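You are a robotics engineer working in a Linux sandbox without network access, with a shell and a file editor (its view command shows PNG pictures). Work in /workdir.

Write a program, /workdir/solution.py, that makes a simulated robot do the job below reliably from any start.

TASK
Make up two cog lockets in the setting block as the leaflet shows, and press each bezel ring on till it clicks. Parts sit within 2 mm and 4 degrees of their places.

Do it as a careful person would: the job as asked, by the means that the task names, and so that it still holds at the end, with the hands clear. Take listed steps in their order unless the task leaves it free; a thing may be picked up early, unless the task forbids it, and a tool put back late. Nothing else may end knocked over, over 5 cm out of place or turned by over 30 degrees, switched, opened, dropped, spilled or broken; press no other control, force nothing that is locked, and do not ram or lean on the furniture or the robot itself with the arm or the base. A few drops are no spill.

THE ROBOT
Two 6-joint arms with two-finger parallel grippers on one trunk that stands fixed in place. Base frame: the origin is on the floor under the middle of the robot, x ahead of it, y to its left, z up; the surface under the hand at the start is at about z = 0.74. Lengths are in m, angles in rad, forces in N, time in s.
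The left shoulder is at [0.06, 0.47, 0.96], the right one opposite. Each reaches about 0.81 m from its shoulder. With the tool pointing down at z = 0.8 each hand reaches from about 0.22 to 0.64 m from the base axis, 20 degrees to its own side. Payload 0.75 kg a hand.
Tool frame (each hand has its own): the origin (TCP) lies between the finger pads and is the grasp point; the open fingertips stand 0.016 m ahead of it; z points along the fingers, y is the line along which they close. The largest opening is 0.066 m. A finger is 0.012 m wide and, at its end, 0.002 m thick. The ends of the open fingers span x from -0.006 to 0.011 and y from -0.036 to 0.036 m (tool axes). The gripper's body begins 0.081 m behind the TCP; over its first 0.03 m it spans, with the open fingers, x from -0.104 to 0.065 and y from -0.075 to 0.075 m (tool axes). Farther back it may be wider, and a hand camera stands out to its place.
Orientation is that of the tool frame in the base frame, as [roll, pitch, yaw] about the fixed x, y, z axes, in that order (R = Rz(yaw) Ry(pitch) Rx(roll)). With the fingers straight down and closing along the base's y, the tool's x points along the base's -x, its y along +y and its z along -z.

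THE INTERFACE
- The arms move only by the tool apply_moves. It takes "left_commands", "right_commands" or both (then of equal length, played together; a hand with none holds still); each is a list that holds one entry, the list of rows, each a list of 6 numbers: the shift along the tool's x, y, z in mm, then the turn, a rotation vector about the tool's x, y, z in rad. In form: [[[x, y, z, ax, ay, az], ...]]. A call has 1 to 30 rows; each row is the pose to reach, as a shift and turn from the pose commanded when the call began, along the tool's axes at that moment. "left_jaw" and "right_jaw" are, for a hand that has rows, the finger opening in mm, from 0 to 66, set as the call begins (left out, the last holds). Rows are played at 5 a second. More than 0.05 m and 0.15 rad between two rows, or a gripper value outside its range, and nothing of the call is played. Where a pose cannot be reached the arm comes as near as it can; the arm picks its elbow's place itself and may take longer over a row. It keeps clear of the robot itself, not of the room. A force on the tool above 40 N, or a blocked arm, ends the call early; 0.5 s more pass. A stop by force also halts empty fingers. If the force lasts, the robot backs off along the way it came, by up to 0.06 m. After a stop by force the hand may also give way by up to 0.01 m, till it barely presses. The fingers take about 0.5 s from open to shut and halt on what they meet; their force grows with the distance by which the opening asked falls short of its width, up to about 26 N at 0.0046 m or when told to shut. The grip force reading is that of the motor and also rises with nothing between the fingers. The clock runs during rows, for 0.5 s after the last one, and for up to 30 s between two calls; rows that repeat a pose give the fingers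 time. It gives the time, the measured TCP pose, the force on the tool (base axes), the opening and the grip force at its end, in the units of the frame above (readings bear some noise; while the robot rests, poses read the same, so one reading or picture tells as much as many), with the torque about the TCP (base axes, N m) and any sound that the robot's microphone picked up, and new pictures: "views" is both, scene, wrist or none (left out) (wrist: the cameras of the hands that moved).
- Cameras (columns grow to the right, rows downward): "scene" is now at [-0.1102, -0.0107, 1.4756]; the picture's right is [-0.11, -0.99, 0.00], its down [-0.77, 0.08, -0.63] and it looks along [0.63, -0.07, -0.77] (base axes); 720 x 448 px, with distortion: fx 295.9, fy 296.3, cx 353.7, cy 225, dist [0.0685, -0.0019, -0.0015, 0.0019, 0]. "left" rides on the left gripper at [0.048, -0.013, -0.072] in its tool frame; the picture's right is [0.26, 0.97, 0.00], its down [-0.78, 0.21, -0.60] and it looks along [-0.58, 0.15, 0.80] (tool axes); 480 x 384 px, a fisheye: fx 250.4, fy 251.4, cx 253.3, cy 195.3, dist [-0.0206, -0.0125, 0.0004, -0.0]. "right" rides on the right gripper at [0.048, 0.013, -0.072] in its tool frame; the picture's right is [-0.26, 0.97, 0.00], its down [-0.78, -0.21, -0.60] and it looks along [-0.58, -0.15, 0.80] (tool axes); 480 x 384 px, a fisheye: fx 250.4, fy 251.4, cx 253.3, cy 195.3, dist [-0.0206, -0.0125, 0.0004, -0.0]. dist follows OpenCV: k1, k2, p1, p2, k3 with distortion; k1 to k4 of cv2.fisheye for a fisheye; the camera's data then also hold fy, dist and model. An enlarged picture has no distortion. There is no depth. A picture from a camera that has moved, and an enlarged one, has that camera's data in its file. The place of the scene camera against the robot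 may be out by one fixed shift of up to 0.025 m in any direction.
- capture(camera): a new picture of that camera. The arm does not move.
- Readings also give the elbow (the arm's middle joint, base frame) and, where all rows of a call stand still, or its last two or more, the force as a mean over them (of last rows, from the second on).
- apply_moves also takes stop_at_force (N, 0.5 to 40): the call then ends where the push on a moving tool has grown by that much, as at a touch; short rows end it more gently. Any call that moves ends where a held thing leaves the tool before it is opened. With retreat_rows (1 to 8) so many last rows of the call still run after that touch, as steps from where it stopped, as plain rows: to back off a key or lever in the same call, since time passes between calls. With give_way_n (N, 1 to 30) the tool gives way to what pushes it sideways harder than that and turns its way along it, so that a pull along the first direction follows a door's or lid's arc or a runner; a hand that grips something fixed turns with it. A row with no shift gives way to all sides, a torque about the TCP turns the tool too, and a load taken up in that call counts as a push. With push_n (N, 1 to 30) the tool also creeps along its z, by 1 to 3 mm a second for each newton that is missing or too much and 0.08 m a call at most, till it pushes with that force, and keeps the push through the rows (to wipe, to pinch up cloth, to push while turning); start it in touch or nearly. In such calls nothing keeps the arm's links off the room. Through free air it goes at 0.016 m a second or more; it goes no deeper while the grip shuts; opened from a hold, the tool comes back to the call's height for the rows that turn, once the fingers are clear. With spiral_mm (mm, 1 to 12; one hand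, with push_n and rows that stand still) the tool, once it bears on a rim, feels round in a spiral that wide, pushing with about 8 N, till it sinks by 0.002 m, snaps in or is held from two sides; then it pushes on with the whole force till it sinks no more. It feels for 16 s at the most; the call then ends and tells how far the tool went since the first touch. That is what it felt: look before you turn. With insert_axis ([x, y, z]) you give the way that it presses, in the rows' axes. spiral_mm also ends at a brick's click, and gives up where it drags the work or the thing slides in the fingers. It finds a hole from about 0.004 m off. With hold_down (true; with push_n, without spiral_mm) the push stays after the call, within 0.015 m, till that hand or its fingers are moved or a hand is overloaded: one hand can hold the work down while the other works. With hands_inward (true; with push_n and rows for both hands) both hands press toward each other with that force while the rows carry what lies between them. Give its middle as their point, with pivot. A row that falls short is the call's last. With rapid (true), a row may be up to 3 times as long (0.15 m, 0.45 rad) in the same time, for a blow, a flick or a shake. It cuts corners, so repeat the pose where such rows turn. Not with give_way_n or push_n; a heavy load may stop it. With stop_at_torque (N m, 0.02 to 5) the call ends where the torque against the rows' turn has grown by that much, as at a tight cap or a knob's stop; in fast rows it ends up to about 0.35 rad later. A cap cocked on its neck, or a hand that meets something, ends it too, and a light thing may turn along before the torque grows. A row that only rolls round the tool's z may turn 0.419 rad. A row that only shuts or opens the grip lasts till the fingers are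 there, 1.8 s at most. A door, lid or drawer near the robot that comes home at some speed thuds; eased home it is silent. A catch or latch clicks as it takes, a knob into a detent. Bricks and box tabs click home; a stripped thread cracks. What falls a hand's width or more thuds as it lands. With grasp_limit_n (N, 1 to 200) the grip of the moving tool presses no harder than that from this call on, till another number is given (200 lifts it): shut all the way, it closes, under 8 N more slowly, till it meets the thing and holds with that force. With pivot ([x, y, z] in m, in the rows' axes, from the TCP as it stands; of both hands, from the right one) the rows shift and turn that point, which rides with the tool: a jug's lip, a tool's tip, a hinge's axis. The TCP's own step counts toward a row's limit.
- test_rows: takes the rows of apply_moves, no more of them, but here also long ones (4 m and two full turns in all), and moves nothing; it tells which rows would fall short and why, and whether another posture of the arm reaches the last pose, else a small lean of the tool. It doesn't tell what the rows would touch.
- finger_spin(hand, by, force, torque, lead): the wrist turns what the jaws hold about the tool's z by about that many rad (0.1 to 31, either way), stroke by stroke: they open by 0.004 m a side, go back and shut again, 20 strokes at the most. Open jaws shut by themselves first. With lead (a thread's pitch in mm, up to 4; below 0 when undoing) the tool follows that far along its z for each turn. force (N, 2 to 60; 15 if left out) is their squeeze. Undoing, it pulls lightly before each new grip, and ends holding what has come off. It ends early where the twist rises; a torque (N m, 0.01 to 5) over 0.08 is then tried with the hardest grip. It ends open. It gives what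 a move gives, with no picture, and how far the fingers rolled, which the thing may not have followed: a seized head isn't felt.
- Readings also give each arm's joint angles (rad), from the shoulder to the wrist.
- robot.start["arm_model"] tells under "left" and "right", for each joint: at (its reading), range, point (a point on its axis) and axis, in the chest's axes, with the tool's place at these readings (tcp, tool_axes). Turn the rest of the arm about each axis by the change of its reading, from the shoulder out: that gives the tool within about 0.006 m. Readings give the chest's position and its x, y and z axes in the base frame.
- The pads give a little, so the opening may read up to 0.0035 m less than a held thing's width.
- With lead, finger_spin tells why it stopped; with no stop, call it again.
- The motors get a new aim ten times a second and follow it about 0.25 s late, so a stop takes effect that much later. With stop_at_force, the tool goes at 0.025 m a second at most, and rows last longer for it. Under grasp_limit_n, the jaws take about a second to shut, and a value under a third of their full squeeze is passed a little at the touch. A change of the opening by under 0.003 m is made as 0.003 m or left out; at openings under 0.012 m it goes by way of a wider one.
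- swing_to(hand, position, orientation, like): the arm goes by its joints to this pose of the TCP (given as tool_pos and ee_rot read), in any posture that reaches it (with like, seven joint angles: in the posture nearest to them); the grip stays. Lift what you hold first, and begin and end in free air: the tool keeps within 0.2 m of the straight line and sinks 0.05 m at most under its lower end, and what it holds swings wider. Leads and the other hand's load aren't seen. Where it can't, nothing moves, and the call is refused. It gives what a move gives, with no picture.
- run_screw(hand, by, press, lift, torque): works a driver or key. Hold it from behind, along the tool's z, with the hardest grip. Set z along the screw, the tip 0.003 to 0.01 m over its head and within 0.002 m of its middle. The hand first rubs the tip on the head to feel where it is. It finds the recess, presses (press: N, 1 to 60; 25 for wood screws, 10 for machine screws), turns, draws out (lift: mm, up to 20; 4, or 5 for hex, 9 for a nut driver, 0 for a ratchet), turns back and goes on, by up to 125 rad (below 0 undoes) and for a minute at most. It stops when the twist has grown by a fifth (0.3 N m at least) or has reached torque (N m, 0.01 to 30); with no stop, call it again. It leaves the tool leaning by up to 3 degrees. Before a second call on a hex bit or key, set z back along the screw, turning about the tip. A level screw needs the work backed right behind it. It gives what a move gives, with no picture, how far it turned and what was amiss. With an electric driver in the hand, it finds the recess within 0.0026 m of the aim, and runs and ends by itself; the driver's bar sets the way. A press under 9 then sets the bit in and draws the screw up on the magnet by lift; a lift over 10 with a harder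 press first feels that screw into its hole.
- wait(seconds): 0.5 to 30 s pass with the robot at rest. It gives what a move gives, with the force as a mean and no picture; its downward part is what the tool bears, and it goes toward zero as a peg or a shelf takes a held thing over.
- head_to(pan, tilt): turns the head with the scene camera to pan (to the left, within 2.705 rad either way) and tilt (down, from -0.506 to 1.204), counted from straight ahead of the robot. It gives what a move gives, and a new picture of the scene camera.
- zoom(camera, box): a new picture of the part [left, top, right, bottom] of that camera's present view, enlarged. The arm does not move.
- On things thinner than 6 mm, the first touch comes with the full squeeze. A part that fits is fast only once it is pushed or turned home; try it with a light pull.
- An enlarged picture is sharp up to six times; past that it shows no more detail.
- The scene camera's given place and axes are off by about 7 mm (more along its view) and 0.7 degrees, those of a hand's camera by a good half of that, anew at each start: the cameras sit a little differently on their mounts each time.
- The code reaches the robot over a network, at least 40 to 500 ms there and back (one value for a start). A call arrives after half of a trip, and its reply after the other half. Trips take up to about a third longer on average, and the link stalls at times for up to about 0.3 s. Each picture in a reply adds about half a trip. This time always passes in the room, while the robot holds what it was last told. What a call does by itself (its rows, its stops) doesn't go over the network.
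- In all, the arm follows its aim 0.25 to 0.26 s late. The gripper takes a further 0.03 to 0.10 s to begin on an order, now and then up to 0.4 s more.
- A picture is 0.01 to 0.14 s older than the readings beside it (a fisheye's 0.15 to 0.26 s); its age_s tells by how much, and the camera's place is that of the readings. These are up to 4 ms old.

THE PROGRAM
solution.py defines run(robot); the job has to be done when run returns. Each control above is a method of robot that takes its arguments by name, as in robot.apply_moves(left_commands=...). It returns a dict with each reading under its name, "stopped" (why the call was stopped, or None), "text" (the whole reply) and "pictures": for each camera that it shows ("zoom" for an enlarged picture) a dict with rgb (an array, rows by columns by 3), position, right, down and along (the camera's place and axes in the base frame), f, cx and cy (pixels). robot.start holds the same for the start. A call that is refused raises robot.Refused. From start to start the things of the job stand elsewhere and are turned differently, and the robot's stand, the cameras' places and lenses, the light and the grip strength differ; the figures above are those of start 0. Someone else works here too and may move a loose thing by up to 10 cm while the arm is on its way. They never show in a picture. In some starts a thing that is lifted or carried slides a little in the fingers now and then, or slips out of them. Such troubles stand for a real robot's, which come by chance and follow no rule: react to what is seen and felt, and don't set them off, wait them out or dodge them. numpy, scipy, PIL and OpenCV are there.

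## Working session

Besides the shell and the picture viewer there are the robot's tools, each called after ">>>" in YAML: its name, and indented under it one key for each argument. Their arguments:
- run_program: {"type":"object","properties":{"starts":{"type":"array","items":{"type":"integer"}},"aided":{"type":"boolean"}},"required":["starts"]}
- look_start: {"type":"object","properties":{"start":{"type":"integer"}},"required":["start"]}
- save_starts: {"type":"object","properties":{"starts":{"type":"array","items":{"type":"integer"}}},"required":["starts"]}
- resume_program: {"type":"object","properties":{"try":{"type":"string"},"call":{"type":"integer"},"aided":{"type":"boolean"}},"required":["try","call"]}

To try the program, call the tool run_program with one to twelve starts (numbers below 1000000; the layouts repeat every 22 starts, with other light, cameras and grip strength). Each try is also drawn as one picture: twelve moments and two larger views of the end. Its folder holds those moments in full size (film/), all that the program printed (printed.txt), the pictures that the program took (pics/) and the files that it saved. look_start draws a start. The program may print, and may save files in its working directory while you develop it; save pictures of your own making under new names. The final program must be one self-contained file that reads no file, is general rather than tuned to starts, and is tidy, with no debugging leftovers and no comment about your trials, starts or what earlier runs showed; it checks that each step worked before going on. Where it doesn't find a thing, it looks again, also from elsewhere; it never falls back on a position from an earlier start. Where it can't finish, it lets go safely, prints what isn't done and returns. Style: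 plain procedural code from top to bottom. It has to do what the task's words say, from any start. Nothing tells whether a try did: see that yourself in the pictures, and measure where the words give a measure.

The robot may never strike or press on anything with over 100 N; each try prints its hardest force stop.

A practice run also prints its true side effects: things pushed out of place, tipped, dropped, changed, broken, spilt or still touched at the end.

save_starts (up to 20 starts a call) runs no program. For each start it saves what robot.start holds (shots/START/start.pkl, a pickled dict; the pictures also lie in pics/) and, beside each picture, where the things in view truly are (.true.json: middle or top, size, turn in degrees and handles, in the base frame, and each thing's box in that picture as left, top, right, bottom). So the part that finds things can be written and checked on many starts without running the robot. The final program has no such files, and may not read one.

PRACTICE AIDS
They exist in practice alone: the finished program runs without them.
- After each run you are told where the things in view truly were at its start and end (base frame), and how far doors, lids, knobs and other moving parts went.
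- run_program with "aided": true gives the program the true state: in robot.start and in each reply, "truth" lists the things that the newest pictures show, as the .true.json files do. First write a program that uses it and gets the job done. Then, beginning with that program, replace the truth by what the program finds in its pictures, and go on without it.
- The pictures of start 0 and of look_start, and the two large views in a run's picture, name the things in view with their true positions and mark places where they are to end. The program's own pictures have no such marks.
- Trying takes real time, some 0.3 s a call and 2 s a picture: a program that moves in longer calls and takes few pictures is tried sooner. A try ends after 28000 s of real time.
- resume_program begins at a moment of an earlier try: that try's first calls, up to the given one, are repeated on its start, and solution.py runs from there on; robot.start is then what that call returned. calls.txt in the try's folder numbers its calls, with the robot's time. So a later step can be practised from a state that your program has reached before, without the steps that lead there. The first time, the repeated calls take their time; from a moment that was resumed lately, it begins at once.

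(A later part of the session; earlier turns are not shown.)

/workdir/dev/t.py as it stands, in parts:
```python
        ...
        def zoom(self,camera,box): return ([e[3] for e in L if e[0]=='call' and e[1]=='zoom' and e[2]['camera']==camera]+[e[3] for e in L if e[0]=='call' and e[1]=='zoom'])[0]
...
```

```bash
cd /workdir && cat src/c_arm.py src/d_look.py dev/x1.py dev/harness.py dev/build.sh dev/t.py dev/t8.py
```

```text
# ---------------------------------------------------------------- arms
# A hand's frame lies midway between the lowest corners of its leaning fingers; it is level, with
# x the way the fingers lean and y the line along which they close.

def tool_in_hand(lean):
    rotation = turn([0, -lean, 0]) @ np.diag([1.0, -1.0, -1.0])
    return pose(rotation, -rotation @ CORNER)


def hand_at(position, heading):
    return pose(turn(heading * UP), position)


def read_tool(reply, name):
    return pose(Rotation.from_euler('xyz', reply[name + '_ee_rot']).as_matrix(), reply[name + '_tool_pos'])


def forward(arm, angles):
    """The tool's pose at these joint angles, and its Jacobian."""
    frame, axes, points = arm['chest'], [], []
    for axis, point, change in zip(arm['axes'], arm['points'], angles - arm['zero']):
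        axes.append(frame[:3, :3] @ axis)
        points.append(apply(frame, point))
        frame = frame @ motion(np.r_[0, 0, 0, axis * change], point)
    frame = frame @ arm['tool']
    return frame, np.hstack([np.cross(axes, frame[:3, 3] - points), axes]).T


def joint_angles(arm, tool, angles):
    """The joint angles, near those given, that put the tool at this pose."""
    for _ in range(100):
        frame, jacobian = forward(arm, angles)
        error = np.r_[tool[:3, 3] - frame[:3, 3], turn_vector(tool[:3, :3] @ frame[:3, :3].T)]
        if np.abs(error).max() < 1e-6:
            return angles
        step = np.linalg.solve(jacobian.T @ jacobian + 1e-7 * np.eye(6), jacobian.T @ error)
        angles = angles + step * min(1, 0.3 / np.abs(step).max())
    raise Trouble(f"the {arm['name']} arm cannot reach its goal")


def read_angles(arm, reply):
    name = arm['name']
    return joint_angles(arm, read_tool(reply, name), np.array(reply[name + '_joint angles'])[JOINTS])


def make_arm(robot, name):
    start = robot.start
    model = start['arm_model'][name]
    axes = np.array(model['axis'])[JOINTS]
    left, _, right = np.linalg.svd(np.array(model['tool_axes']).T)
    arm = dict(robot=robot, name=name, side=1 if name == 'left' else -1, reply=start,
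               chest=pose(np.array(start['chest axes']).T, start['chest position']),
               axes=axes / np.linalg.norm(axes, axis=1)[:, None], points=np.array(model['point'])[JOINTS],
               zero=np.array(model['at'])[JOINTS], tool=pose(left @ right, model['tcp']),
               fingers=np.eye(4), lag=np.zeros(6), lean=0.15)
    arm['shoulder'] = apply(arm['chest'], arm['points'][1])
    arm['command'] = read_angles(arm, start)
    to_tool = inverse(read_tool(start, name))
    arm['mount'] = to_tool @ camera_pose(start['pictures'][name])
    arm['zoom_mount'] = to_tool @ camera_pose(robot.zoom(camera=name, box=ZOOM_BOX)['pictures']['zoom'])
    return arm


def opening(arm):
    return arm['reply'][arm['name'] + '_grip_width']


def hand_in_tool(arm):
    return arm['fingers'] @ inverse(tool_in_hand(arm['lean']))


def hand_now(arm):
    return arm['to_board'] @ read_tool(arm['reply'], arm['name']) @ hand_in_tool(arm)


def bearing(arm, place):
    """The direction from the arm's shoulder to a place on the board, and the distance."""
    x, y, _ = place - apply(arm['board'], arm['shoulder'])
    return np.arctan2(y, x), np.hypot(x, y)


def angles_for(arm, hand):
    """The joint angles for a hand's pose on the board, with the camera on the far side."""
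    tool = inverse(arm['to_board']) @ hand @ inverse(hand_in_tool(arm))
    x, y, _ = tool[:3, 3] - arm['shoulder']
    return joint_angles(arm, tool, np.array([-arm['side'] * np.arctan2(y, x), 0.9, 1.2, 0, 0.9, -2.8]))


def play(arm, path, jaw=None, **options):
    """Commands the arm through these joint angles, a row for each."""
    name = arm['name']
    if jaw is not None:
        options[name + '_jaw'] = float(np.clip(jaw / MM, 0, 66))
    for first in range(0, len(path), 24):
        piece, origin = path[first:first + 24], inverse(forward(arm, arm['command'])[0])
        steps = [origin @ forward(arm, angles)[0] for angles in piece]
        rows = [np.r_[step[:3, 3] / MM, turn_vector(step[:3, :3])].tolist() for step in steps]
        arm['reply'] = arm['robot'].apply_moves(**{name + '_commands': [rows]}, **options)
        arm['command'] = piece[-1]
        if arm['reply']['stopped']:
            arm['command'] = read_angles(arm, arm['reply'])
            return False
    return True


def ramp(arm, start, end, step=25 * MM):
    """Joint angles from start to end in rows short enough."""
    a, b = forward(arm, start)[0], forward(arm, end)[0]
    count = int(np.ceil(max(1, np.linalg.norm(a[:3, 3] - b[:3, 3]) / step, np.abs(end - start).sum() / 0.14)))
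    return list(np.linspace(start, end, count + 1)[1:])


def travel(arm, *hands, jaw=None):
    """Moves the hand through these poses, without care for the last millimetres."""
    path = [arm['command']]
    for hand in hands:
        path += ramp(arm, path[-1], angles_for(arm, hand))
    if not play(arm, path[1:], jaw):
        raise Trouble(f"the {arm['name']} arm was stopped: {arm['reply']['stopped']}")


def descend(arm, hand, sink=0.0):
    """Lifts the hand a little and lowers it onto a pose, so that the joints lag alike each time.

    With sink, the command goes that much lower, to rest the hand lightly on what is there.
    """
    low = angles_for(arm, hand)
    up = (angles_for(arm, shift(MM * UP) @ hand) - low) / MM
    path = [low + arm['lag'] + (height - sink) * up for height in DESCENT]
    if not play(arm, ramp(arm, arm['command'], path[0]) + path):
        raise Trouble(f"the {arm['name']} arm was stopped: {arm['reply']['stopped']}")
    return hand[:3, 3] - hand_now(arm)[:3, 3]


def hand_jacobian(arm, angles):
    tool, jacobian = forward(arm, angles)
    lever = tool[:3, :3] @ hand_in_tool(arm)[:3, 3]
    axes = arm['to_board'][:3, :3]
    return np.vstack([axes @ (jacobian[:3] + np.cross(jacobian[3:].T, lever).T), axes @ jacobian[3:]])


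def settle(arm, hand, across, along, tries=25):
    """Descends onto a pose in free air, learning the joints' lag, until the hand reads as there.

    The waist sticks when it is to turn very little, so the other joints make up for it.
    """
    goal = angles_for(arm, hand)
    jacobian = hand_jacobian(arm, goal) * np.array([1, 1, 1, 0.02, 0.02, 0.02])[:, None]
    for attempt in range(tries):
        miss = descend(arm, hand)
        note('   settle', arm, -miss / MM, arm['lag'] * 1000)
        change = np.linalg.lstsq(jacobian[:, 1:], jacobian @ (goal - read_angles(arm, arm['reply'])), rcond=None)[0]
        arm['lag'][1:] += change * (0.9 if np.linalg.norm(miss) > 3 * MM else 0.45)
        if np.hypot(*miss[:2]) < across and abs(miss[2]) < along:
            return True
    return False


def land(arm, hand, across, tries=25):
    """Sets the hand down lightly, aiming with the wrist, until it reads as resting on a pose."""
    jacobian = hand_jacobian(arm, angles_for(arm, hand))[[0, 1, 5], 3:]
    sink = 2.5 * MM
    for attempt in range(tries):
        miss = descend(arm, hand, sink)
        note('   land', arm, -miss / MM, sink / MM, arm['reply'][arm['name'] + '_contact_force'])
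        if np.hypot(*miss[:2]) < across:
            if miss[2] > -0.8 * MM or sink > 4 * MM:
                return True
        if miss[2] < -0.8 * MM:
            sink = min(sink + 0.7 * MM, 4.6 * MM)
        arm['lag'][3:] += np.linalg.solve(jacobian, miss * [1, 1, 0]) * (0.7 if np.hypot(*miss[:2]) > 1.5 * MM else 0.4)
    return False


def set_jaw(arm, jaw, rows=2, ease=0.0, **options):
    """Moves the fingers; ease takes that much of the downward pull off the shoulder and elbow."""
    up = np.linalg.solve(hand_jacobian(arm, arm['command']), [0, 0, 1, 0, 0, 0])
    play(arm, [arm['command'] + ease * up * [0, 1, 1, 0, 0, 0]] * rows, jaw, **options)


# ---------------------------------------------------------------- looking

def look(arm, taken, held=None, spread=0.0):
    """Finds from a picture where the hand's camera truly is over the board."""
    picture = arm['robot'].capture(camera=arm['name'])['pictures'][arm['name']]
    camera = arm['to_board'] @ camera_pose(picture)
    hidden = finger_mask(picture, inverse(arm['fingers']) @ arm['mount'], opening(arm))
    if held is not None:
        rim = apply(hand_in_tool(arm) @ held, circle(6 * MM * UP, 28 * MM, TO_BLUE)[:, :3])
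        pixels = project(picture, apply(inverse(arm['mount']), rim))
        hidden |= cv2.fillConvexPoly(np.zeros(hidden.shape, np.uint8), pixels.astype(np.int32), 1) > 0
    best, share = None, 0.0
    steps = np.arange(-round(spread / 0.02), round(spread / 0.02) + 1) * 0.02
    for offset in [(x, y, 0) for x in steps for y in steps]:
        guess = shift(offset) @ camera
        change, fits = fit_outline(picture, guess, board_outline(taken, guess[:3, 3]), apply(guess, [0, 0, 0.11]),
                                   [0.01] * 3 + [0.05] * 3, (30, 30, 20, 12, 6, 4, 3), hidden)
        if fits > share:
            best, share = inverse(change) @ guess, fits
    note('look', arm, round(share, 2), (best[:3, 3] - camera[:3, 3]) / MM, np.degrees(turn_vector(best[:3, :3] @ camera[:3, :3].T)), camera=best, hidden=hidden, taken=set(taken))
    if share < 0.4:
        raise Trouble('the board was not recognised')
    arm['to_board'] = best @ inverse(camera_pose(picture))


def close_up(arm):
    """An enlarged picture of what lies between the fingers, with the camera's and the hand's pose."""
    picture = arm['robot'].zoom(camera=arm['name'], box=ZOOM_BOX)['pictures']['zoom']
    camera = arm['to_board'] @ camera_pose(picture)
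    view = dict(picture=picture, camera=camera, hand=camera @ inverse(arm['zoom_mount']) @ hand_in_tool(arm),
                hidden=finger_mask(picture, inverse(arm['fingers']) @ arm['zoom_mount'], opening(arm)))
    note('close_up', arm, view=view)
    return view


def locate(view, outline, guess, slack=(3 * MM, 3 * MM, 2 * MM), reaches=(16, 10, 6, 4, 3)):
    """The pose of a level thing that lies near a guess, and the share of its outline that fits."""
    change, share = fit_outline(view['picture'], view['camera'], moved(guess, outline), guess[:3, 3],
                                [*slack, 1e-5, 1e-5, 0.05], reaches, view['hidden'])
    note('locate', None, round(share, 2), (change @ guess)[:3, 3] / MM, np.degrees(turn_vector((change @ guess)[:3, :3])[2]), outline=moved(change @ guess, outline))
    return change @ guess, share


def find_fingers(arm):
    """Measures where the fingers are against the hand's camera, over the bare table."""
    place = np.array([-0.135, arm['side'] * 0.26, 0.12])
    hand = hand_at(place, bearing(arm, place)[0] + arm['side'] * 0.25)
    travel(arm, shift(0.08 * UP) @ hand, hand, jaw=45 * MM)
    picture = arm['robot'].zoom(camera=arm['name'], box=ZOOM_BOX)['pictures']['zoom']
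    arm['fingers'], share = fit_outline(picture, arm['zoom_mount'], finger_outline(opening(arm)), CORNER,
                                        [6 * MM] * 3 + [0.01] * 3, (45, 45, 30, 20, 10, 6, 4, 3))
    note('fingers', arm, share, (apply(arm['fingers'], CORNER) - CORNER) / MM)
    if share < 0.8:
        raise Trouble('the fingers were not recognised')


GRIP = {'case': 2.5 * MM, 'disc': -1.8 * MM, 'cog': -1.5 * MM, 'lens': 0.3 * MM, 'bezel': 1.5 * MM}   # corner over the underside

def park(arm):
    place = np.array([-0.03, arm['side'] * 0.24, 0.16])
    now = hand_now(arm)
    travel(arm, shift([0, 0, max(0, 0.10 - now[2, 3])]) @ now, hand_at(place, bearing(arm, place)[0] + arm['side'] * 0.25))

def hand_for(part, held, heading):
    hand = hand_at(np.zeros(3), heading)
    return shift(part - apply(hand, held)) @ hand

def move_part(arms, taken, kind, side):
    stand, pocket = stand_place(kind, side), pocket_place(side)
    arm = min(arms, key=lambda a: max(bearing(a, stand)[1], bearing(a, pocket)[1]))
    for other in arms:
        if other is not arm and not other.get('parked'):
            park(other); other['parked'] = True
    arm['parked'] = False
    heading = arm['side'] * (max(arm['side'] * bearing(arm, p)[0] for p in (stand, pocket)) + 0.2)
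    arm['lean'] = float(np.interp(min(bearing(arm, p)[1] for p in (stand, pocket)), (0.43, 0.53), (0.35, 0.5)))
    note('PART', arm, kind, side, heading, arm['reply']['time_s'])
    P = PARTS[kind]; width = 2 * P['radius']; outline = part_outline(kind)
    want = np.array([1.0 * MM, 0, -GRIP[kind]])
    part = shift(stand)
    travel(arm, shift(0.055 * UP) @ hand_for(stand, want, heading), jaw=width + 14 * MM)
    look(arm, taken)
    settle(arm, shift(0.014 * UP) @ hand_for(stand, want, heading), 2.5 * MM, 3 * MM)
    look(arm, taken)
    part, share = locate(close_up(arm), outline, part, slack=(3 * MM, 3 * MM, 0.5 * MM))
    for k in range(4):
        settle(arm, hand_for(part[:3, 3], want, heading), 0.8 * MM, 0.6 * MM)
        view = close_up(arm); part, share = locate(view, outline, part, slack=(3 * MM, 3 * MM, 0.5 * MM))
        miss = (inverse(view['hand']) @ part)[:3, 3] - want
        note('before grip', arm, miss / MM)
        if np.abs(miss).max() < 1.1 * MM: break
    set_jaw(arm, 0, 6, ease=4 * MM, grasp_limit_n=6)
    view = close_up(arm); part, share = locate(view, outline, part, slack=(3 * MM, 3 * MM, 0.5 * MM))
    held = inverse(view['hand']) @ part
    note('gripped', arm, held[:3, 3] / MM, opening(arm) / MM, arm['reply'][arm['name'] + '_gripper_force'])
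    taken.add((kind, side))
    travel(arm, shift(0.05 * UP) @ hand_now(arm))
    view = close_up(arm); part, share = locate(view, outline, view['hand'] @ held, slack=(3 * MM, 3 * MM, 0.5 * MM))
    if share > 0.7: held = inverse(view['hand']) @ part
    note('lifted', arm, held[:3, 3] / MM, opening(arm) / MM)
    rest = {'case': max(-held[2, 3], POCKET_TOP - BLOCK_TOP), 'bezel': NECK_TOP - 1.0 * MM - held[2, 3]}.get(kind, NECK_TOP)
    hover = (POCKET_TOP - BLOCK_TOP if kind == 'case' else NECK_TOP) + max(0, -held[2, 3]) + 6 * MM
    def goal(target, height):
        hand = hand_for(target, held[:3, 3], heading); hand[2, 3] = target[2] + height; return hand
    travel(arm, goal(pocket, hover + 0.035))
    look(arm, taken, held)
    settle(arm, goal(pocket, hover + 8 * MM), 3 * MM, 3 * MM)
    look(arm, taken, held)
    settle(arm, goal(pocket, hover), 1.2 * MM, 1.5 * MM)
    ring = circle((POCKET_TOP - BLOCK_TOP) * UP, POCKET_OUTER, -TO_LIGHT, 150)
    view = close_up(arm)
    target, share = locate(view, ring, shift(pocket), reaches=(8, 6, 4, 3))
    note('above', arm, ((view['hand'] @ held)[:3, 3] - target[:3, 3]) / MM)
    for k in range(4):
        land(arm, goal(target[:3, 3], rest), 0.4 * MM)
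        view = close_up(arm); target, share = locate(view, ring, target, reaches=(6, 4, 3))
        miss = (view['hand'] @ held)[:3, 3] - target[:3, 3]
        note('down', arm, miss / MM, 'hand z', (view['hand'][2, 3] - target[2, 3]) / MM, rest / MM)
        if np.hypot(*miss[:2]) < 0.45 * MM: break
    set_jaw(arm, opening(arm) + 3.1 * MM, 2)
    view = close_up(arm); target, share = locate(view, ring, target, reaches=(6, 4, 3))
    note('released', arm, ((view['hand'] @ held)[:3, 3] - target[:3, 3]) / MM, opening(arm) / MM)
    travel(arm, shift(0.025 * UP) @ hand_now(arm))
    set_jaw(arm, 66 * MM)
    look(arm, taken)
    view = close_up(arm); target, share = locate(view, ring, shift(pocket), reaches=(8, 6, 4, 3))
    if kind == 'bezel':
        set_jaw(arm, 41 * MM)
        held = np.eye(4)
        settle(arm, goal(target[:3, 3], 23 * MM), 1.2 * MM, 1.5 * MM)
        land(arm, goal(target[:3, 3], 15 * MM), 0.7 * MM)
        view = close_up(arm)
        down = (forward(arm, arm['command'])[0][:3, :3].T @ arm['to_board'][:3, :3].T @ -UP).tolist()
        for force in (10, 20, 30):
            play(arm, [arm['command']] * 12, push_n=force, insert_axis=down)
            print(arm['reply']['text'])
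            note('push', arm, force, (hand_now(arm)[:3, 3] - target[:3, 3]) / MM, arm['reply'][arm['name'] + '_contact_force'], arm['reply']['stopped'])
            close_up(arm)
            if 'click' in arm['reply']['text']: break
        travel(arm, shift(0.025 * UP) @ hand_now(arm))
        set_jaw(arm, 66 * MM)
        look(arm, taken)
        close_up(arm)
    travel(arm, shift(0.03 * UP) @ hand_now(arm))
    return arm

def run(robot):
    arms = [make_arm(robot, n) for n in ('right', 'left')]
    scene = robot.start['pictures']['scene']
    board = find_board(scene, camera_pose(scene))
    taken = set()
    for arm in arms:
        arm['board'] = arm['to_board'] = inverse(board)
        find_fingers(arm); arm['lean'] = 0.45
        park(arm); arm['parked'] = True
        look(arm, taken, spread=0.06)
        arm['board'] = arm['to_board']
    for kind in PARTS:
        for side in (-1, 1):
            move_part(arms, taken, kind, side)
    for arm in arms: park(arm)


# ---- development harness
import pickle as _pickle
LOG = []
def note(tag, arm=None, *a, **k):
    LOG.append(('note', tag, arm and arm['name'], a, k))
    if a:
        with np.printoptions(suppress=True, precision=2, linewidth=200):
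            with open('notes.txt', 'a') as f: print(len(LOG) - 1, tag, arm['name'][0] if arm else '', *a, file=f)
class _Robot:
    def __init__(self, robot): self._r = robot; self.start = robot.start; self.Refused = robot.Refused; self.n = 0; LOG.append(('start', robot.start))
    def __getattr__(self, name):
        def call(**k):
            r = getattr(self._r, name)(**k); self.n += 1
            LOG.append(('call', name, k, r, self.n)); return r
        return call
_run = run
def run(robot):
    try: _run(_Robot(robot))
    finally: _pickle.dump(LOG, open('log.pkl', 'wb'))
#!/bin/sh
cd /workdir; cat src/[a-y]_*.py ${1:-src/z_run.py} dev/harness.py > solution.py; python3 -c "import ast;ast.parse(open('/workdir/solution.py').read())"
import sys,pickle,glob,time
sys.path.insert(0,'/workdir/dev')
from mont import mont
import numpy as np
np.set_printoptions(suppress=True,precision=2,linewidth=220)
for _f in sorted(glob.glob('/workdir/src/[a-y]_*.py')): exec(compile(open(_f).read(),_f,'exec'))
def draw(pic,T,outs,s=1,hidden=None,gamma=0.7):
    im=(255*(pic['rgb']/255.)**gamma).astype(np.uint8)
    if hidden is not None: im[hidden,1]=np.minimum(im[hidden,1].astype(int)+40,255)
    im=cv2.resize(im,None,fx=s,fy=s,interpolation=cv2.INTER_CUBIC)
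    if isinstance(outs,np.ndarray): outs=[outs]
    for X,col in zip(outs,[(255,0,0),(0,255,0),(0,255,255),(255,0,255),(255,255,0)]*4):
        Xc=apply(inverse(T),X[:,:3]); uv=project(pic,Xc)
        for (u,v),z in zip(uv,Xc[:,2]):
            if z>0.01 and abs(u)<2000 and abs(v)<2000: cv2.circle(im,(int(((u+.5)*s-.5)*16),int(((v+.5)*s-.5)*16)),10,col,-1,cv2.LINE_AA,4)
    return im
def rpose(r,h): return pose(Rotation.from_euler('xyz',r[h+'_ee_rot']).as_matrix(), r[h+'_tool_pos'])

def note(*a,**k): pass
def load(run):
    return pickle.load(open(glob.glob(f'/workdir/runs/{run}*/log.pkl')[0],'rb'))
def fake_arms(L):
    s=L[0][1]
    class R:
        start=s
        def zoom(self,camera,box): return ([e[3] for e in L if e[0]=='call' and e[1]=='zoom' and e[2]['camera']==camera]+[e[3] for e in L if e[0]=='call' and e[1]=='zoom'])[0]
    return {n:make_arm(R(),n) for n in ('right','left')}
def commands(L):
    """yields index, name, args, reply, q_cmd, q_read"""
    A=fake_arms(L); T={n:forward(a,a['command'])[0] for n,a in A.items()}
    for i,e in enumerate(L):
        if e[0]=='call' and e[1]=='apply_moves':
            for n in A:
                if n+'_commands' in e[2]:
                    row=np.array(e[2][n+'_commands'][0][-1]); T[n]=T[n]@pose(turn(row[3:]),row[:3]/1000)
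                    q=read_angles(A[n],e[3]); yield i,n,e[2],e[3],joint_angles(A[n],T[n],q),q,A[n]
exec(open('/workdir/dev/t.py').read())
from PIL import Image
L=load(sys.argv[1]); ims=[]
for i in map(int,sys.argv[3:]):
    j=i
    while not (L[j][0]=='note' and L[j][1]=='close_up'): j-=1
    v=L[j][4]['view']; outs=[]
    k=j+1
    while k<len(L) and L[k][0]=='note':
        if 'outline' in L[k][4]: outs.append(L[k][4]['outline'])
        k+=1
    im=draw(v['picture'],v['camera'],outs if sys.argv[2]!='0' else [],s=1.4)
    cv2.putText(im,str(i),(5,25),0,0.8,(255,255,0),2); ims.append(im)
while len(ims)%3 and len(ims)>3: ims.append(ims[0]*0)
Image.fromarray(np.vstack([np.hstack(ims[i:i+3]) for i in range(0,len(ims),3)])).save('/tmp/m.png')
```

View /workdir/start0/pics/000_scene.png

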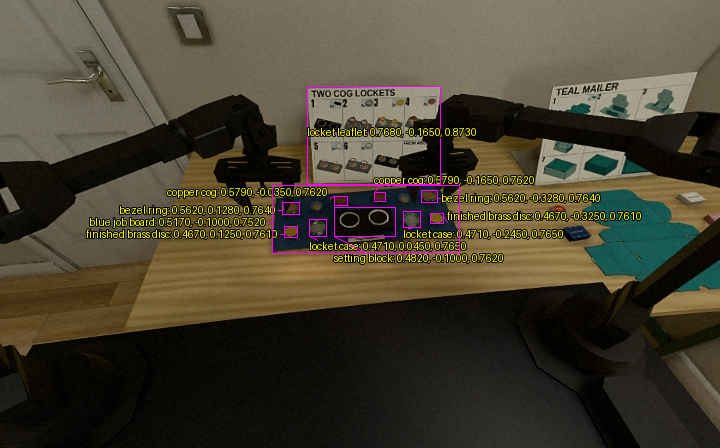

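```bash
cd /workdir && ls runs/015_start0 runs/015_start0/film runs/015_start0/pics | head -60; cat runs/015_start0/printed.txt | head -60; ls pics runs/001_start0/pics runs/003_start0/pics
```

```text
runs/015_start0:
calls.txt
film
film.png
log.pkl
notes.txt
pics
printed.txt
solution.py

runs/015_start0/film:
00_0s.png
01_27s.png
02_47s.png
03_70s.png
04_94s.png
05_118s.png
06_141s.png
07_177s.png
08_224s.png
09_283s.png
10_334s.png
11_412s.png

runs/015_start0/pics:
000_left.json
000_left.png
000_right.json
000_right.png
000_scene.json
000_scene.png
001_zoom.json
001_zoom.png
002_zoom.json
002_zoom.png
006_zoom.json
006_zoom.png
009_right.json
009_right.png
013_zoom.json
013_zoom.png
016_left.json
016_left.png
018_right.json
018_right.png
022_right.json
022_right.png
023_zoom.json
023_zoom.png
032_zoom.json
032_zoom.png
052_zoom.json
052_zoom.png
058_zoom.json
058_zoom.png
065_zoom.json
065_zoom.png
067_zoom.json
067_zoom.png
069_zoom.json
Traceback (most recent call last):
  File "solution.py", line 679, in run
    try: _run(_Robot(robot))
         ~~~~^^^^^^^^^^^^^^^
  File "solution.py", line 658, in run
    move_part(arms, taken, kind, side)
    ~~~~~~~~~^^^^^^^^^^^^^^^^^^^^^^^^^
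  File "solution.py", line 595, in move_part
    travel(arm, shift(0.05 * UP) @ hand_now(arm))
    ~~~~~~^^^^^^^^^^^^^^^^^^^^^^^^^^^^^^^^^^^^^^^
  File "solution.py", line 437, in travel
    raise Trouble(f"the {arm['name']} arm was stopped: {arm['reply']['stopped']}")
<run_path>.Trouble: the right arm was stopped: stopped in row 4 (right hand): the held thing left the tool; the commanded pose is now the measured one
pics:

runs/001_start0/pics:
000_left.json
000_left.png
000_right.json
000_right.png
000_scene.json
000_scene.png
001_zoom.json
001_zoom.png
002_zoom.json
002_zoom.png
003_zoom.json
003_zoom.png
004_zoom.json
004_zoom.png
005_zoom.json
005_zoom.png
006_zoom.json
006_zoom.png
007_zoom.json
007_zoom.png
008_zoom.json
008_zoom.png

runs/003_start0/pics:
000_left.json
000_left.png
000_right.json
000_right.png
000_scene.json
000_scene.png
001_right.json
001_right.png
001_scene.json
001_scene.png
002_right.json
002_right.png
002_scene.json
002_scene.png
003_right.json
003_right.png
004_right.json
004_right.png
005_zoom.json
005_zoom.png
006_right.json
006_right.png
008_zoom.json
008_zoom.png
009_right.json
009_right.png
010_zoom.json
010_zoom.png
011_right.json
011_right.png
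013_zoom.json
013_zoom.png
014_right.json
014_right.png
015_zoom.json
015_zoom.png
016_right.json
016_right.png
018_zoom.json
018_zoom.png
019_scene.json
019_scene.png
020_right.json
020_right.png
021_right.json
021_right.png
022_right.json
022_right.png
024_right.json
024_right.png
025_right.json
025_right.png
```

```bash
cd /workdir && cat dev/mont.py; python3 - <<'E'
from PIL import Image
import glob
fs=sorted(glob.glob('runs/001_start0/pics/*zoom.png'))
ims=[Image.open(f).convert('RGB') for f in fs]
print([i.size for i in ims])
W=max(i.size[0] for i in ims);H=max(i.size[1] for i in ims)
m=Image.new('RGB',(W*3,H*3))
for k,i in enumerate(ims): m.paste(i,((k%3)*W,(k//3)*H))
m.thumbnail((1800,1400)); m.save('/tmp/m.png')
E
grep -v -e settle -e '  land' runs/015_start0/notes.txt | head -90
```

```text
import sys, numpy as np
from PIL import Image
def mont(ims,cols,out='/tmp/m.png',scale=1.0,gamma=1.0):
    ims=[np.asarray(Image.open(i).convert('RGB')) if isinstance(i,str) else i for i in ims]
    H=max(i.shape[0] for i in ims); W=max(i.shape[1] for i in ims)
    rows=(len(ims)+cols-1)//cols
    M=np.zeros((rows*H,cols*W,3),np.uint8)
    for k,i in enumerate(ims): M[k//cols*H:k//cols*H+i.shape[0],k%cols*W:k%cols*W+i.shape[1]]=i
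    if gamma!=1: M=(255*(M/255.)**gamma).astype(np.uint8)
    im=Image.fromarray(M)
    if scale!=1: im=im.resize((int(im.width*scale),int(im.height*scale)),Image.LANCZOS)
    im.save(out)
if __name__=='__main__':
    mont(sys.argv[3:],int(sys.argv[1]),gamma=float(sys.argv[2]))
[(720, 450), (720, 450), (720, 450), (720, 450), (720, 450), (720, 450), (480, 480), (480, 480)]
6 fingers r 1.0 [ 3.49  0.8  -0.05]
9 look r 0.93 [-0.71 -5.24 -2.49] [-0.73 -0.27  2.53]
13 fingers l 1.0 [ 0.13  3.71 -3.14]
16 look l 0.9 [14.49 -4.52 -9.44] [ 3.45  2.   -1.14]
17 PART r case -1 0.33156612398805624 13.1
20 look r 0.81 [ 4.6  -1.26  2.22] [ 0.08 -0.08  0.04]
26 look r 0.63 [ 0.66  1.22 -0.76] [ 0.03 -0.06 -0.06]
29 locate  0.96 [ -15.29 -145.43   18.57] -0.1327350850844771
42 locate  0.93 [ -14.87 -145.75   18.99] -0.1581701809560234
43 before grip r [-1.16 -0.2  -0.24]
72 locate  0.95 [ -15.04 -145.8    18.88] -0.166277958011063
73 before grip r [-2.05  0.01 -0.54]
82 locate  0.94 [ -15.   -145.79   18.88] -0.18209446596825418
83 before grip r [-1.89 -0.09 -0.65]
94 locate  0.95 [ -14.98 -145.66   18.81] -0.1531729744032326
95 before grip r [-1.25 -0.39 -0.41]
99 locate  0.92 [ -14.74 -145.63   18.74] 0.014622614988723437
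100 gripped r [-0.53  0.07 -3.01] 50.4 7.1
104 locate  0.9 [ -20.92 -147.85   59.79] -0.12541312148076017
105 lifted r [-0.51  0.08 -3.09] 50.4
108 look r 0.81 [ 3.05 -1.    1.88] [0.11 0.12 0.22]
114 look r 0.77 [ 0.88  0.04 -0.24] [ 0.02  0.18 -0.12]
119 locate  0.67 [  0.28 -45.9   31.38] -3.985455254103758e-05
120 above r [2.02 1.7  8.92]
125 locate  0.96 [  0.2  -46.08  31.48] -4.912081046805557e-05
126 down r [1.6  1.45 1.52] hand z 4.611450375427845 3.700000000000002
145 locate  0.77 [ -1.3  -47.46  33.48] -0.00022146522174703863
146 down r [ 3.41  2.23 -1.02] hand z 2.073790525900586 3.700000000000002
153 locate  0.92 [ -2.66 -47.63  31.54] -3.982592821512829e-05
154 down r [2.75 1.46 2.05] hand z 5.146360893892296 3.700000000000002
171 locate  0.79 [ -3.98 -48.72  31.59] -4.141844694434466e-05
172 down r [2.85 1.82 0.68] hand z 3.774173111054248 3.700000000000002
176 locate  0.86 [ -4.07 -48.71  31.59] -4.1548559204426894e-05
177 released r [3.19 1.19 0.72] 53.199999999999996
181 look r 0.59 [10.41  4.9  -0.17] [-0.62  3.18  0.84]
184 locate  0.97 [ -0.45 -45.49  32.1 ] -0.00010938255146896705
186 PART r case 1 0.5938046008336753 181.9
189 look r 0.93 [-3.02 -4.66  1.1 ] [ 0.23 -3.5  -0.86]
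195 look r 0.86 [-0.44  0.66  0.7 ] [ 0.21 -0.23  0.01]
198 locate  0.94 [-15.21 144.78  18.81] -0.12889168253620595
217 locate  0.93 [-15.21 144.28  18.78] -0.10831226578102486
218 before grip r [-1.82 -0.96 -0.44]
233 locate  0.92 [-15.05 144.47  18.84] -0.11381958862961278
234 before grip r [-1.26  0.02  0.12]
239 locate  0.93 [-15.12 144.4   18.86] -0.12303203742968044
240 before grip r [-1.37 -0.18 -0.07]
251 locate  0.92 [-15.12 144.15  18.9 ] -0.13138886374217276
252 before grip r [-0.94 -0.16 -0.53]
256 locate  0.9 [-15.21 144.01  18.7 ] -0.22287469033458315
257 gripped r [-0.06  0.01 -1.33] 50.099999999999994 7.2
261 locate  0.91 [-17.81 138.52  46.54] -0.5175512762289829
262 lifted r [-0.03  0.01 -1.36] 50.099999999999994
265 look r 0.76 [ 2.89  6.33 -0.24] [-1.09  1.49  0.55]
271 look r 0.78 [-1.83  0.36  0.64] [-0.27 -0.61  0.02]
278 locate  0.94 [-0.01 45.71 32.27] -0.00011930786993643637
279 above r [0.97 0.24 8.45]
316 locate  0.95 [ 0.02 45.47 32.35] -0.00012679391043367167
317 down r [0.83 1.64 2.59] hand z 3.9496854203833127 3.700000000000002
346 locate  0.94 [ 0.19 45.68 32.39] -0.00013000451165407306
347 down r [1.22 1.16 2.96] hand z 4.324696939423888 3.700000000000002
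352 locate  0.95 [ 0.24 45.72 32.41] -0.00013166770308166559
353 down r [1.03 1.11 2.93] hand z 4.2960001577074385 3.700000000000002
358 locate  0.95 [ 0.3  45.69 32.39] -0.0001302100306193778
359 down r [1.29 1.06 2.97] hand z 4.327834291700701 3.700000000000002
363 locate  0.97 [ 0.07 45.65 32.39] -0.00012973392588480512
364 released r [1.21 1.59 2.98] 52.9
368 look r 0.79 [ 0.42  1.09 -0.19] [-0.99  0.15  0.7 ]
371 locate  0.97 [ 0.34 45.04 31.67] -6.884172933900438e-05
373 PART r disc -1 0.17367935163911719 353.9
376 look r 0.68 [-19.23  -5.18 -15.73] [ 2.09 -0.41 -1.02]
382 look r 0.69 [-0.23 -4.18 -1.39] [ 1.3   0.45 -1.54]
385 locate  1.0 [ -15.21 -225.13   20.62] 0.0005825871862074737
412 locate  1.0 [ -15.45 -225.04   20.64] 0.0005645319464432767
413 before grip r [-1.67 -0.8  -0.91]
422 locate  1.0 [ -15.44 -225.11   20.71] 0.00046172286528832685
423 before grip r [-1.   -0.83 -0.76]
427 locate  1.0 [ -15.44 -223.74   20.7 ] 0.0004782696400636718
428 gripped r [-1.62 -0.04  0.59] 39.5 3.8
```

View /tmp/m.png

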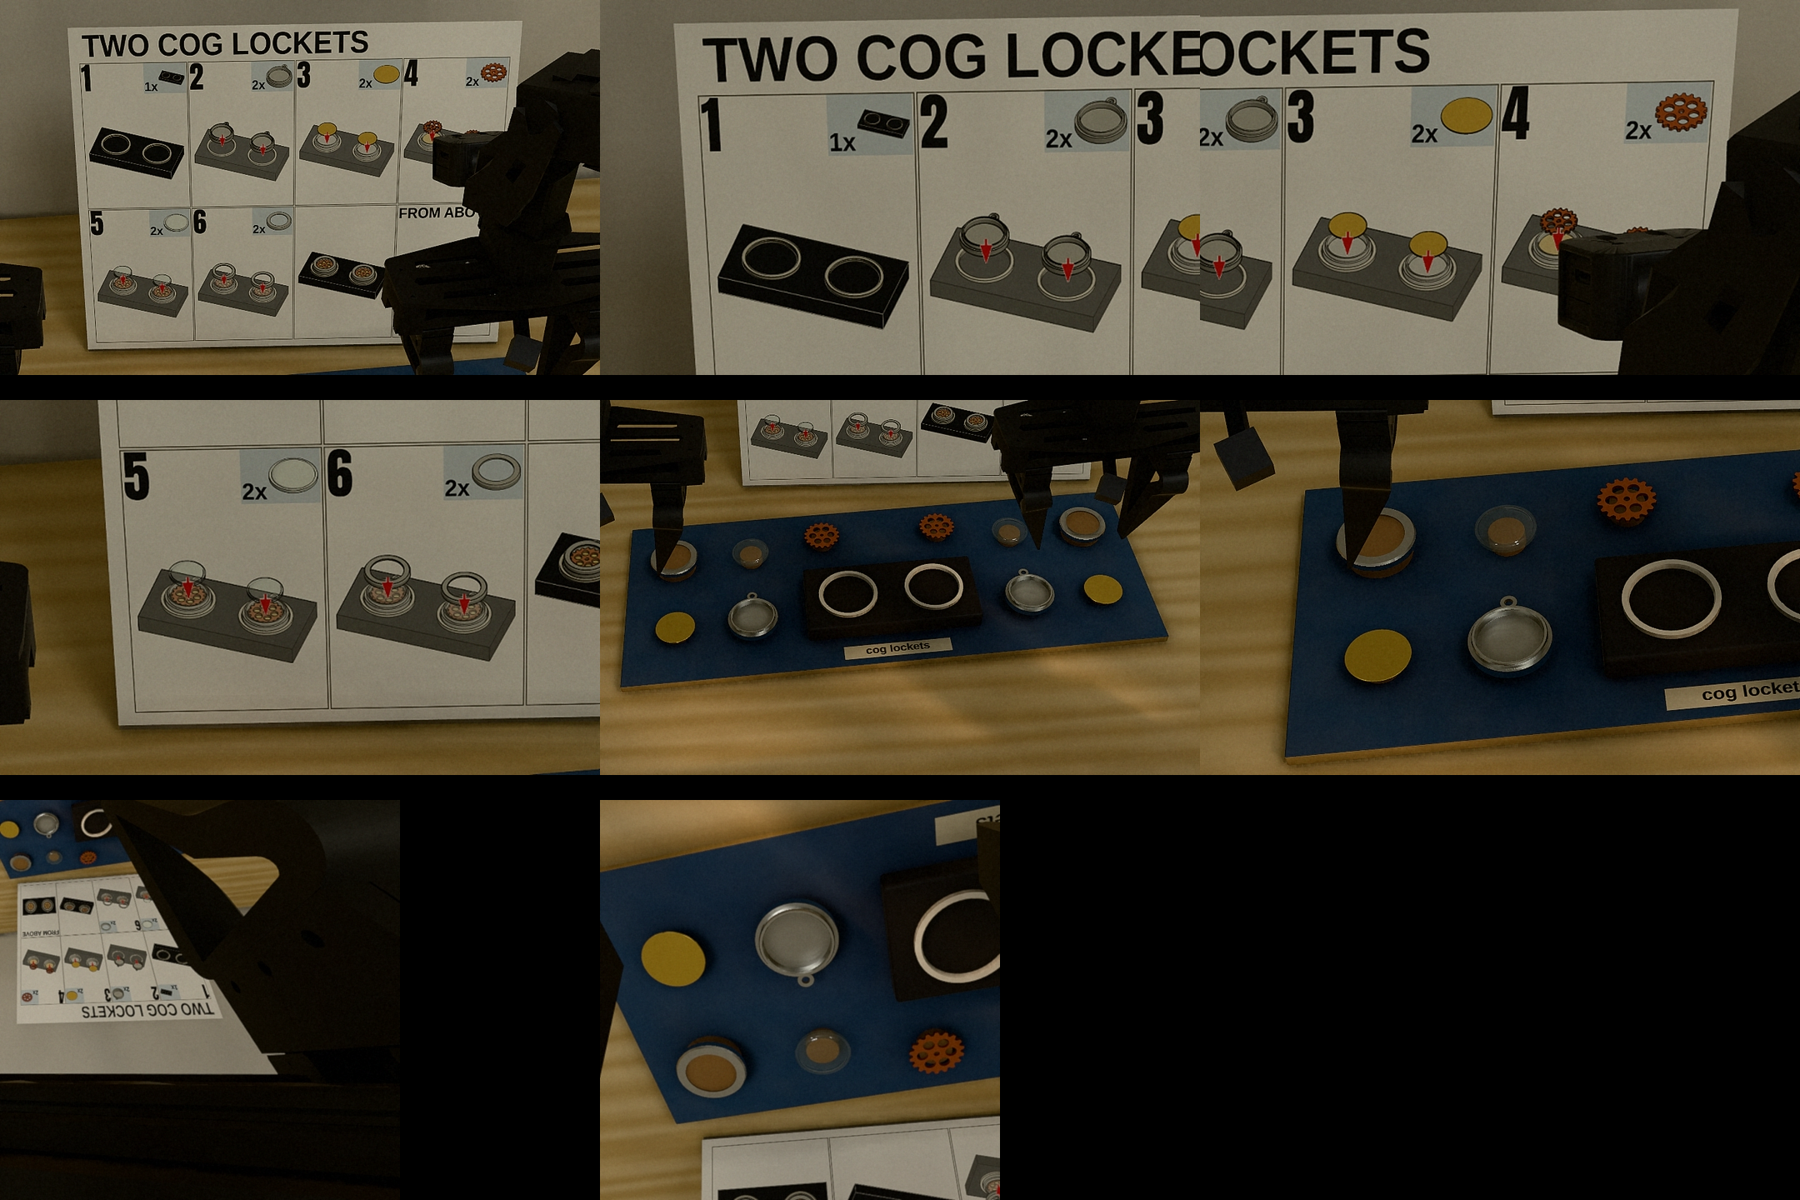

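```bash
cd /workdir && python3 dev/t8.py 015_start0 0 119 125 176 184 278 371
```

```text
(no output)
```

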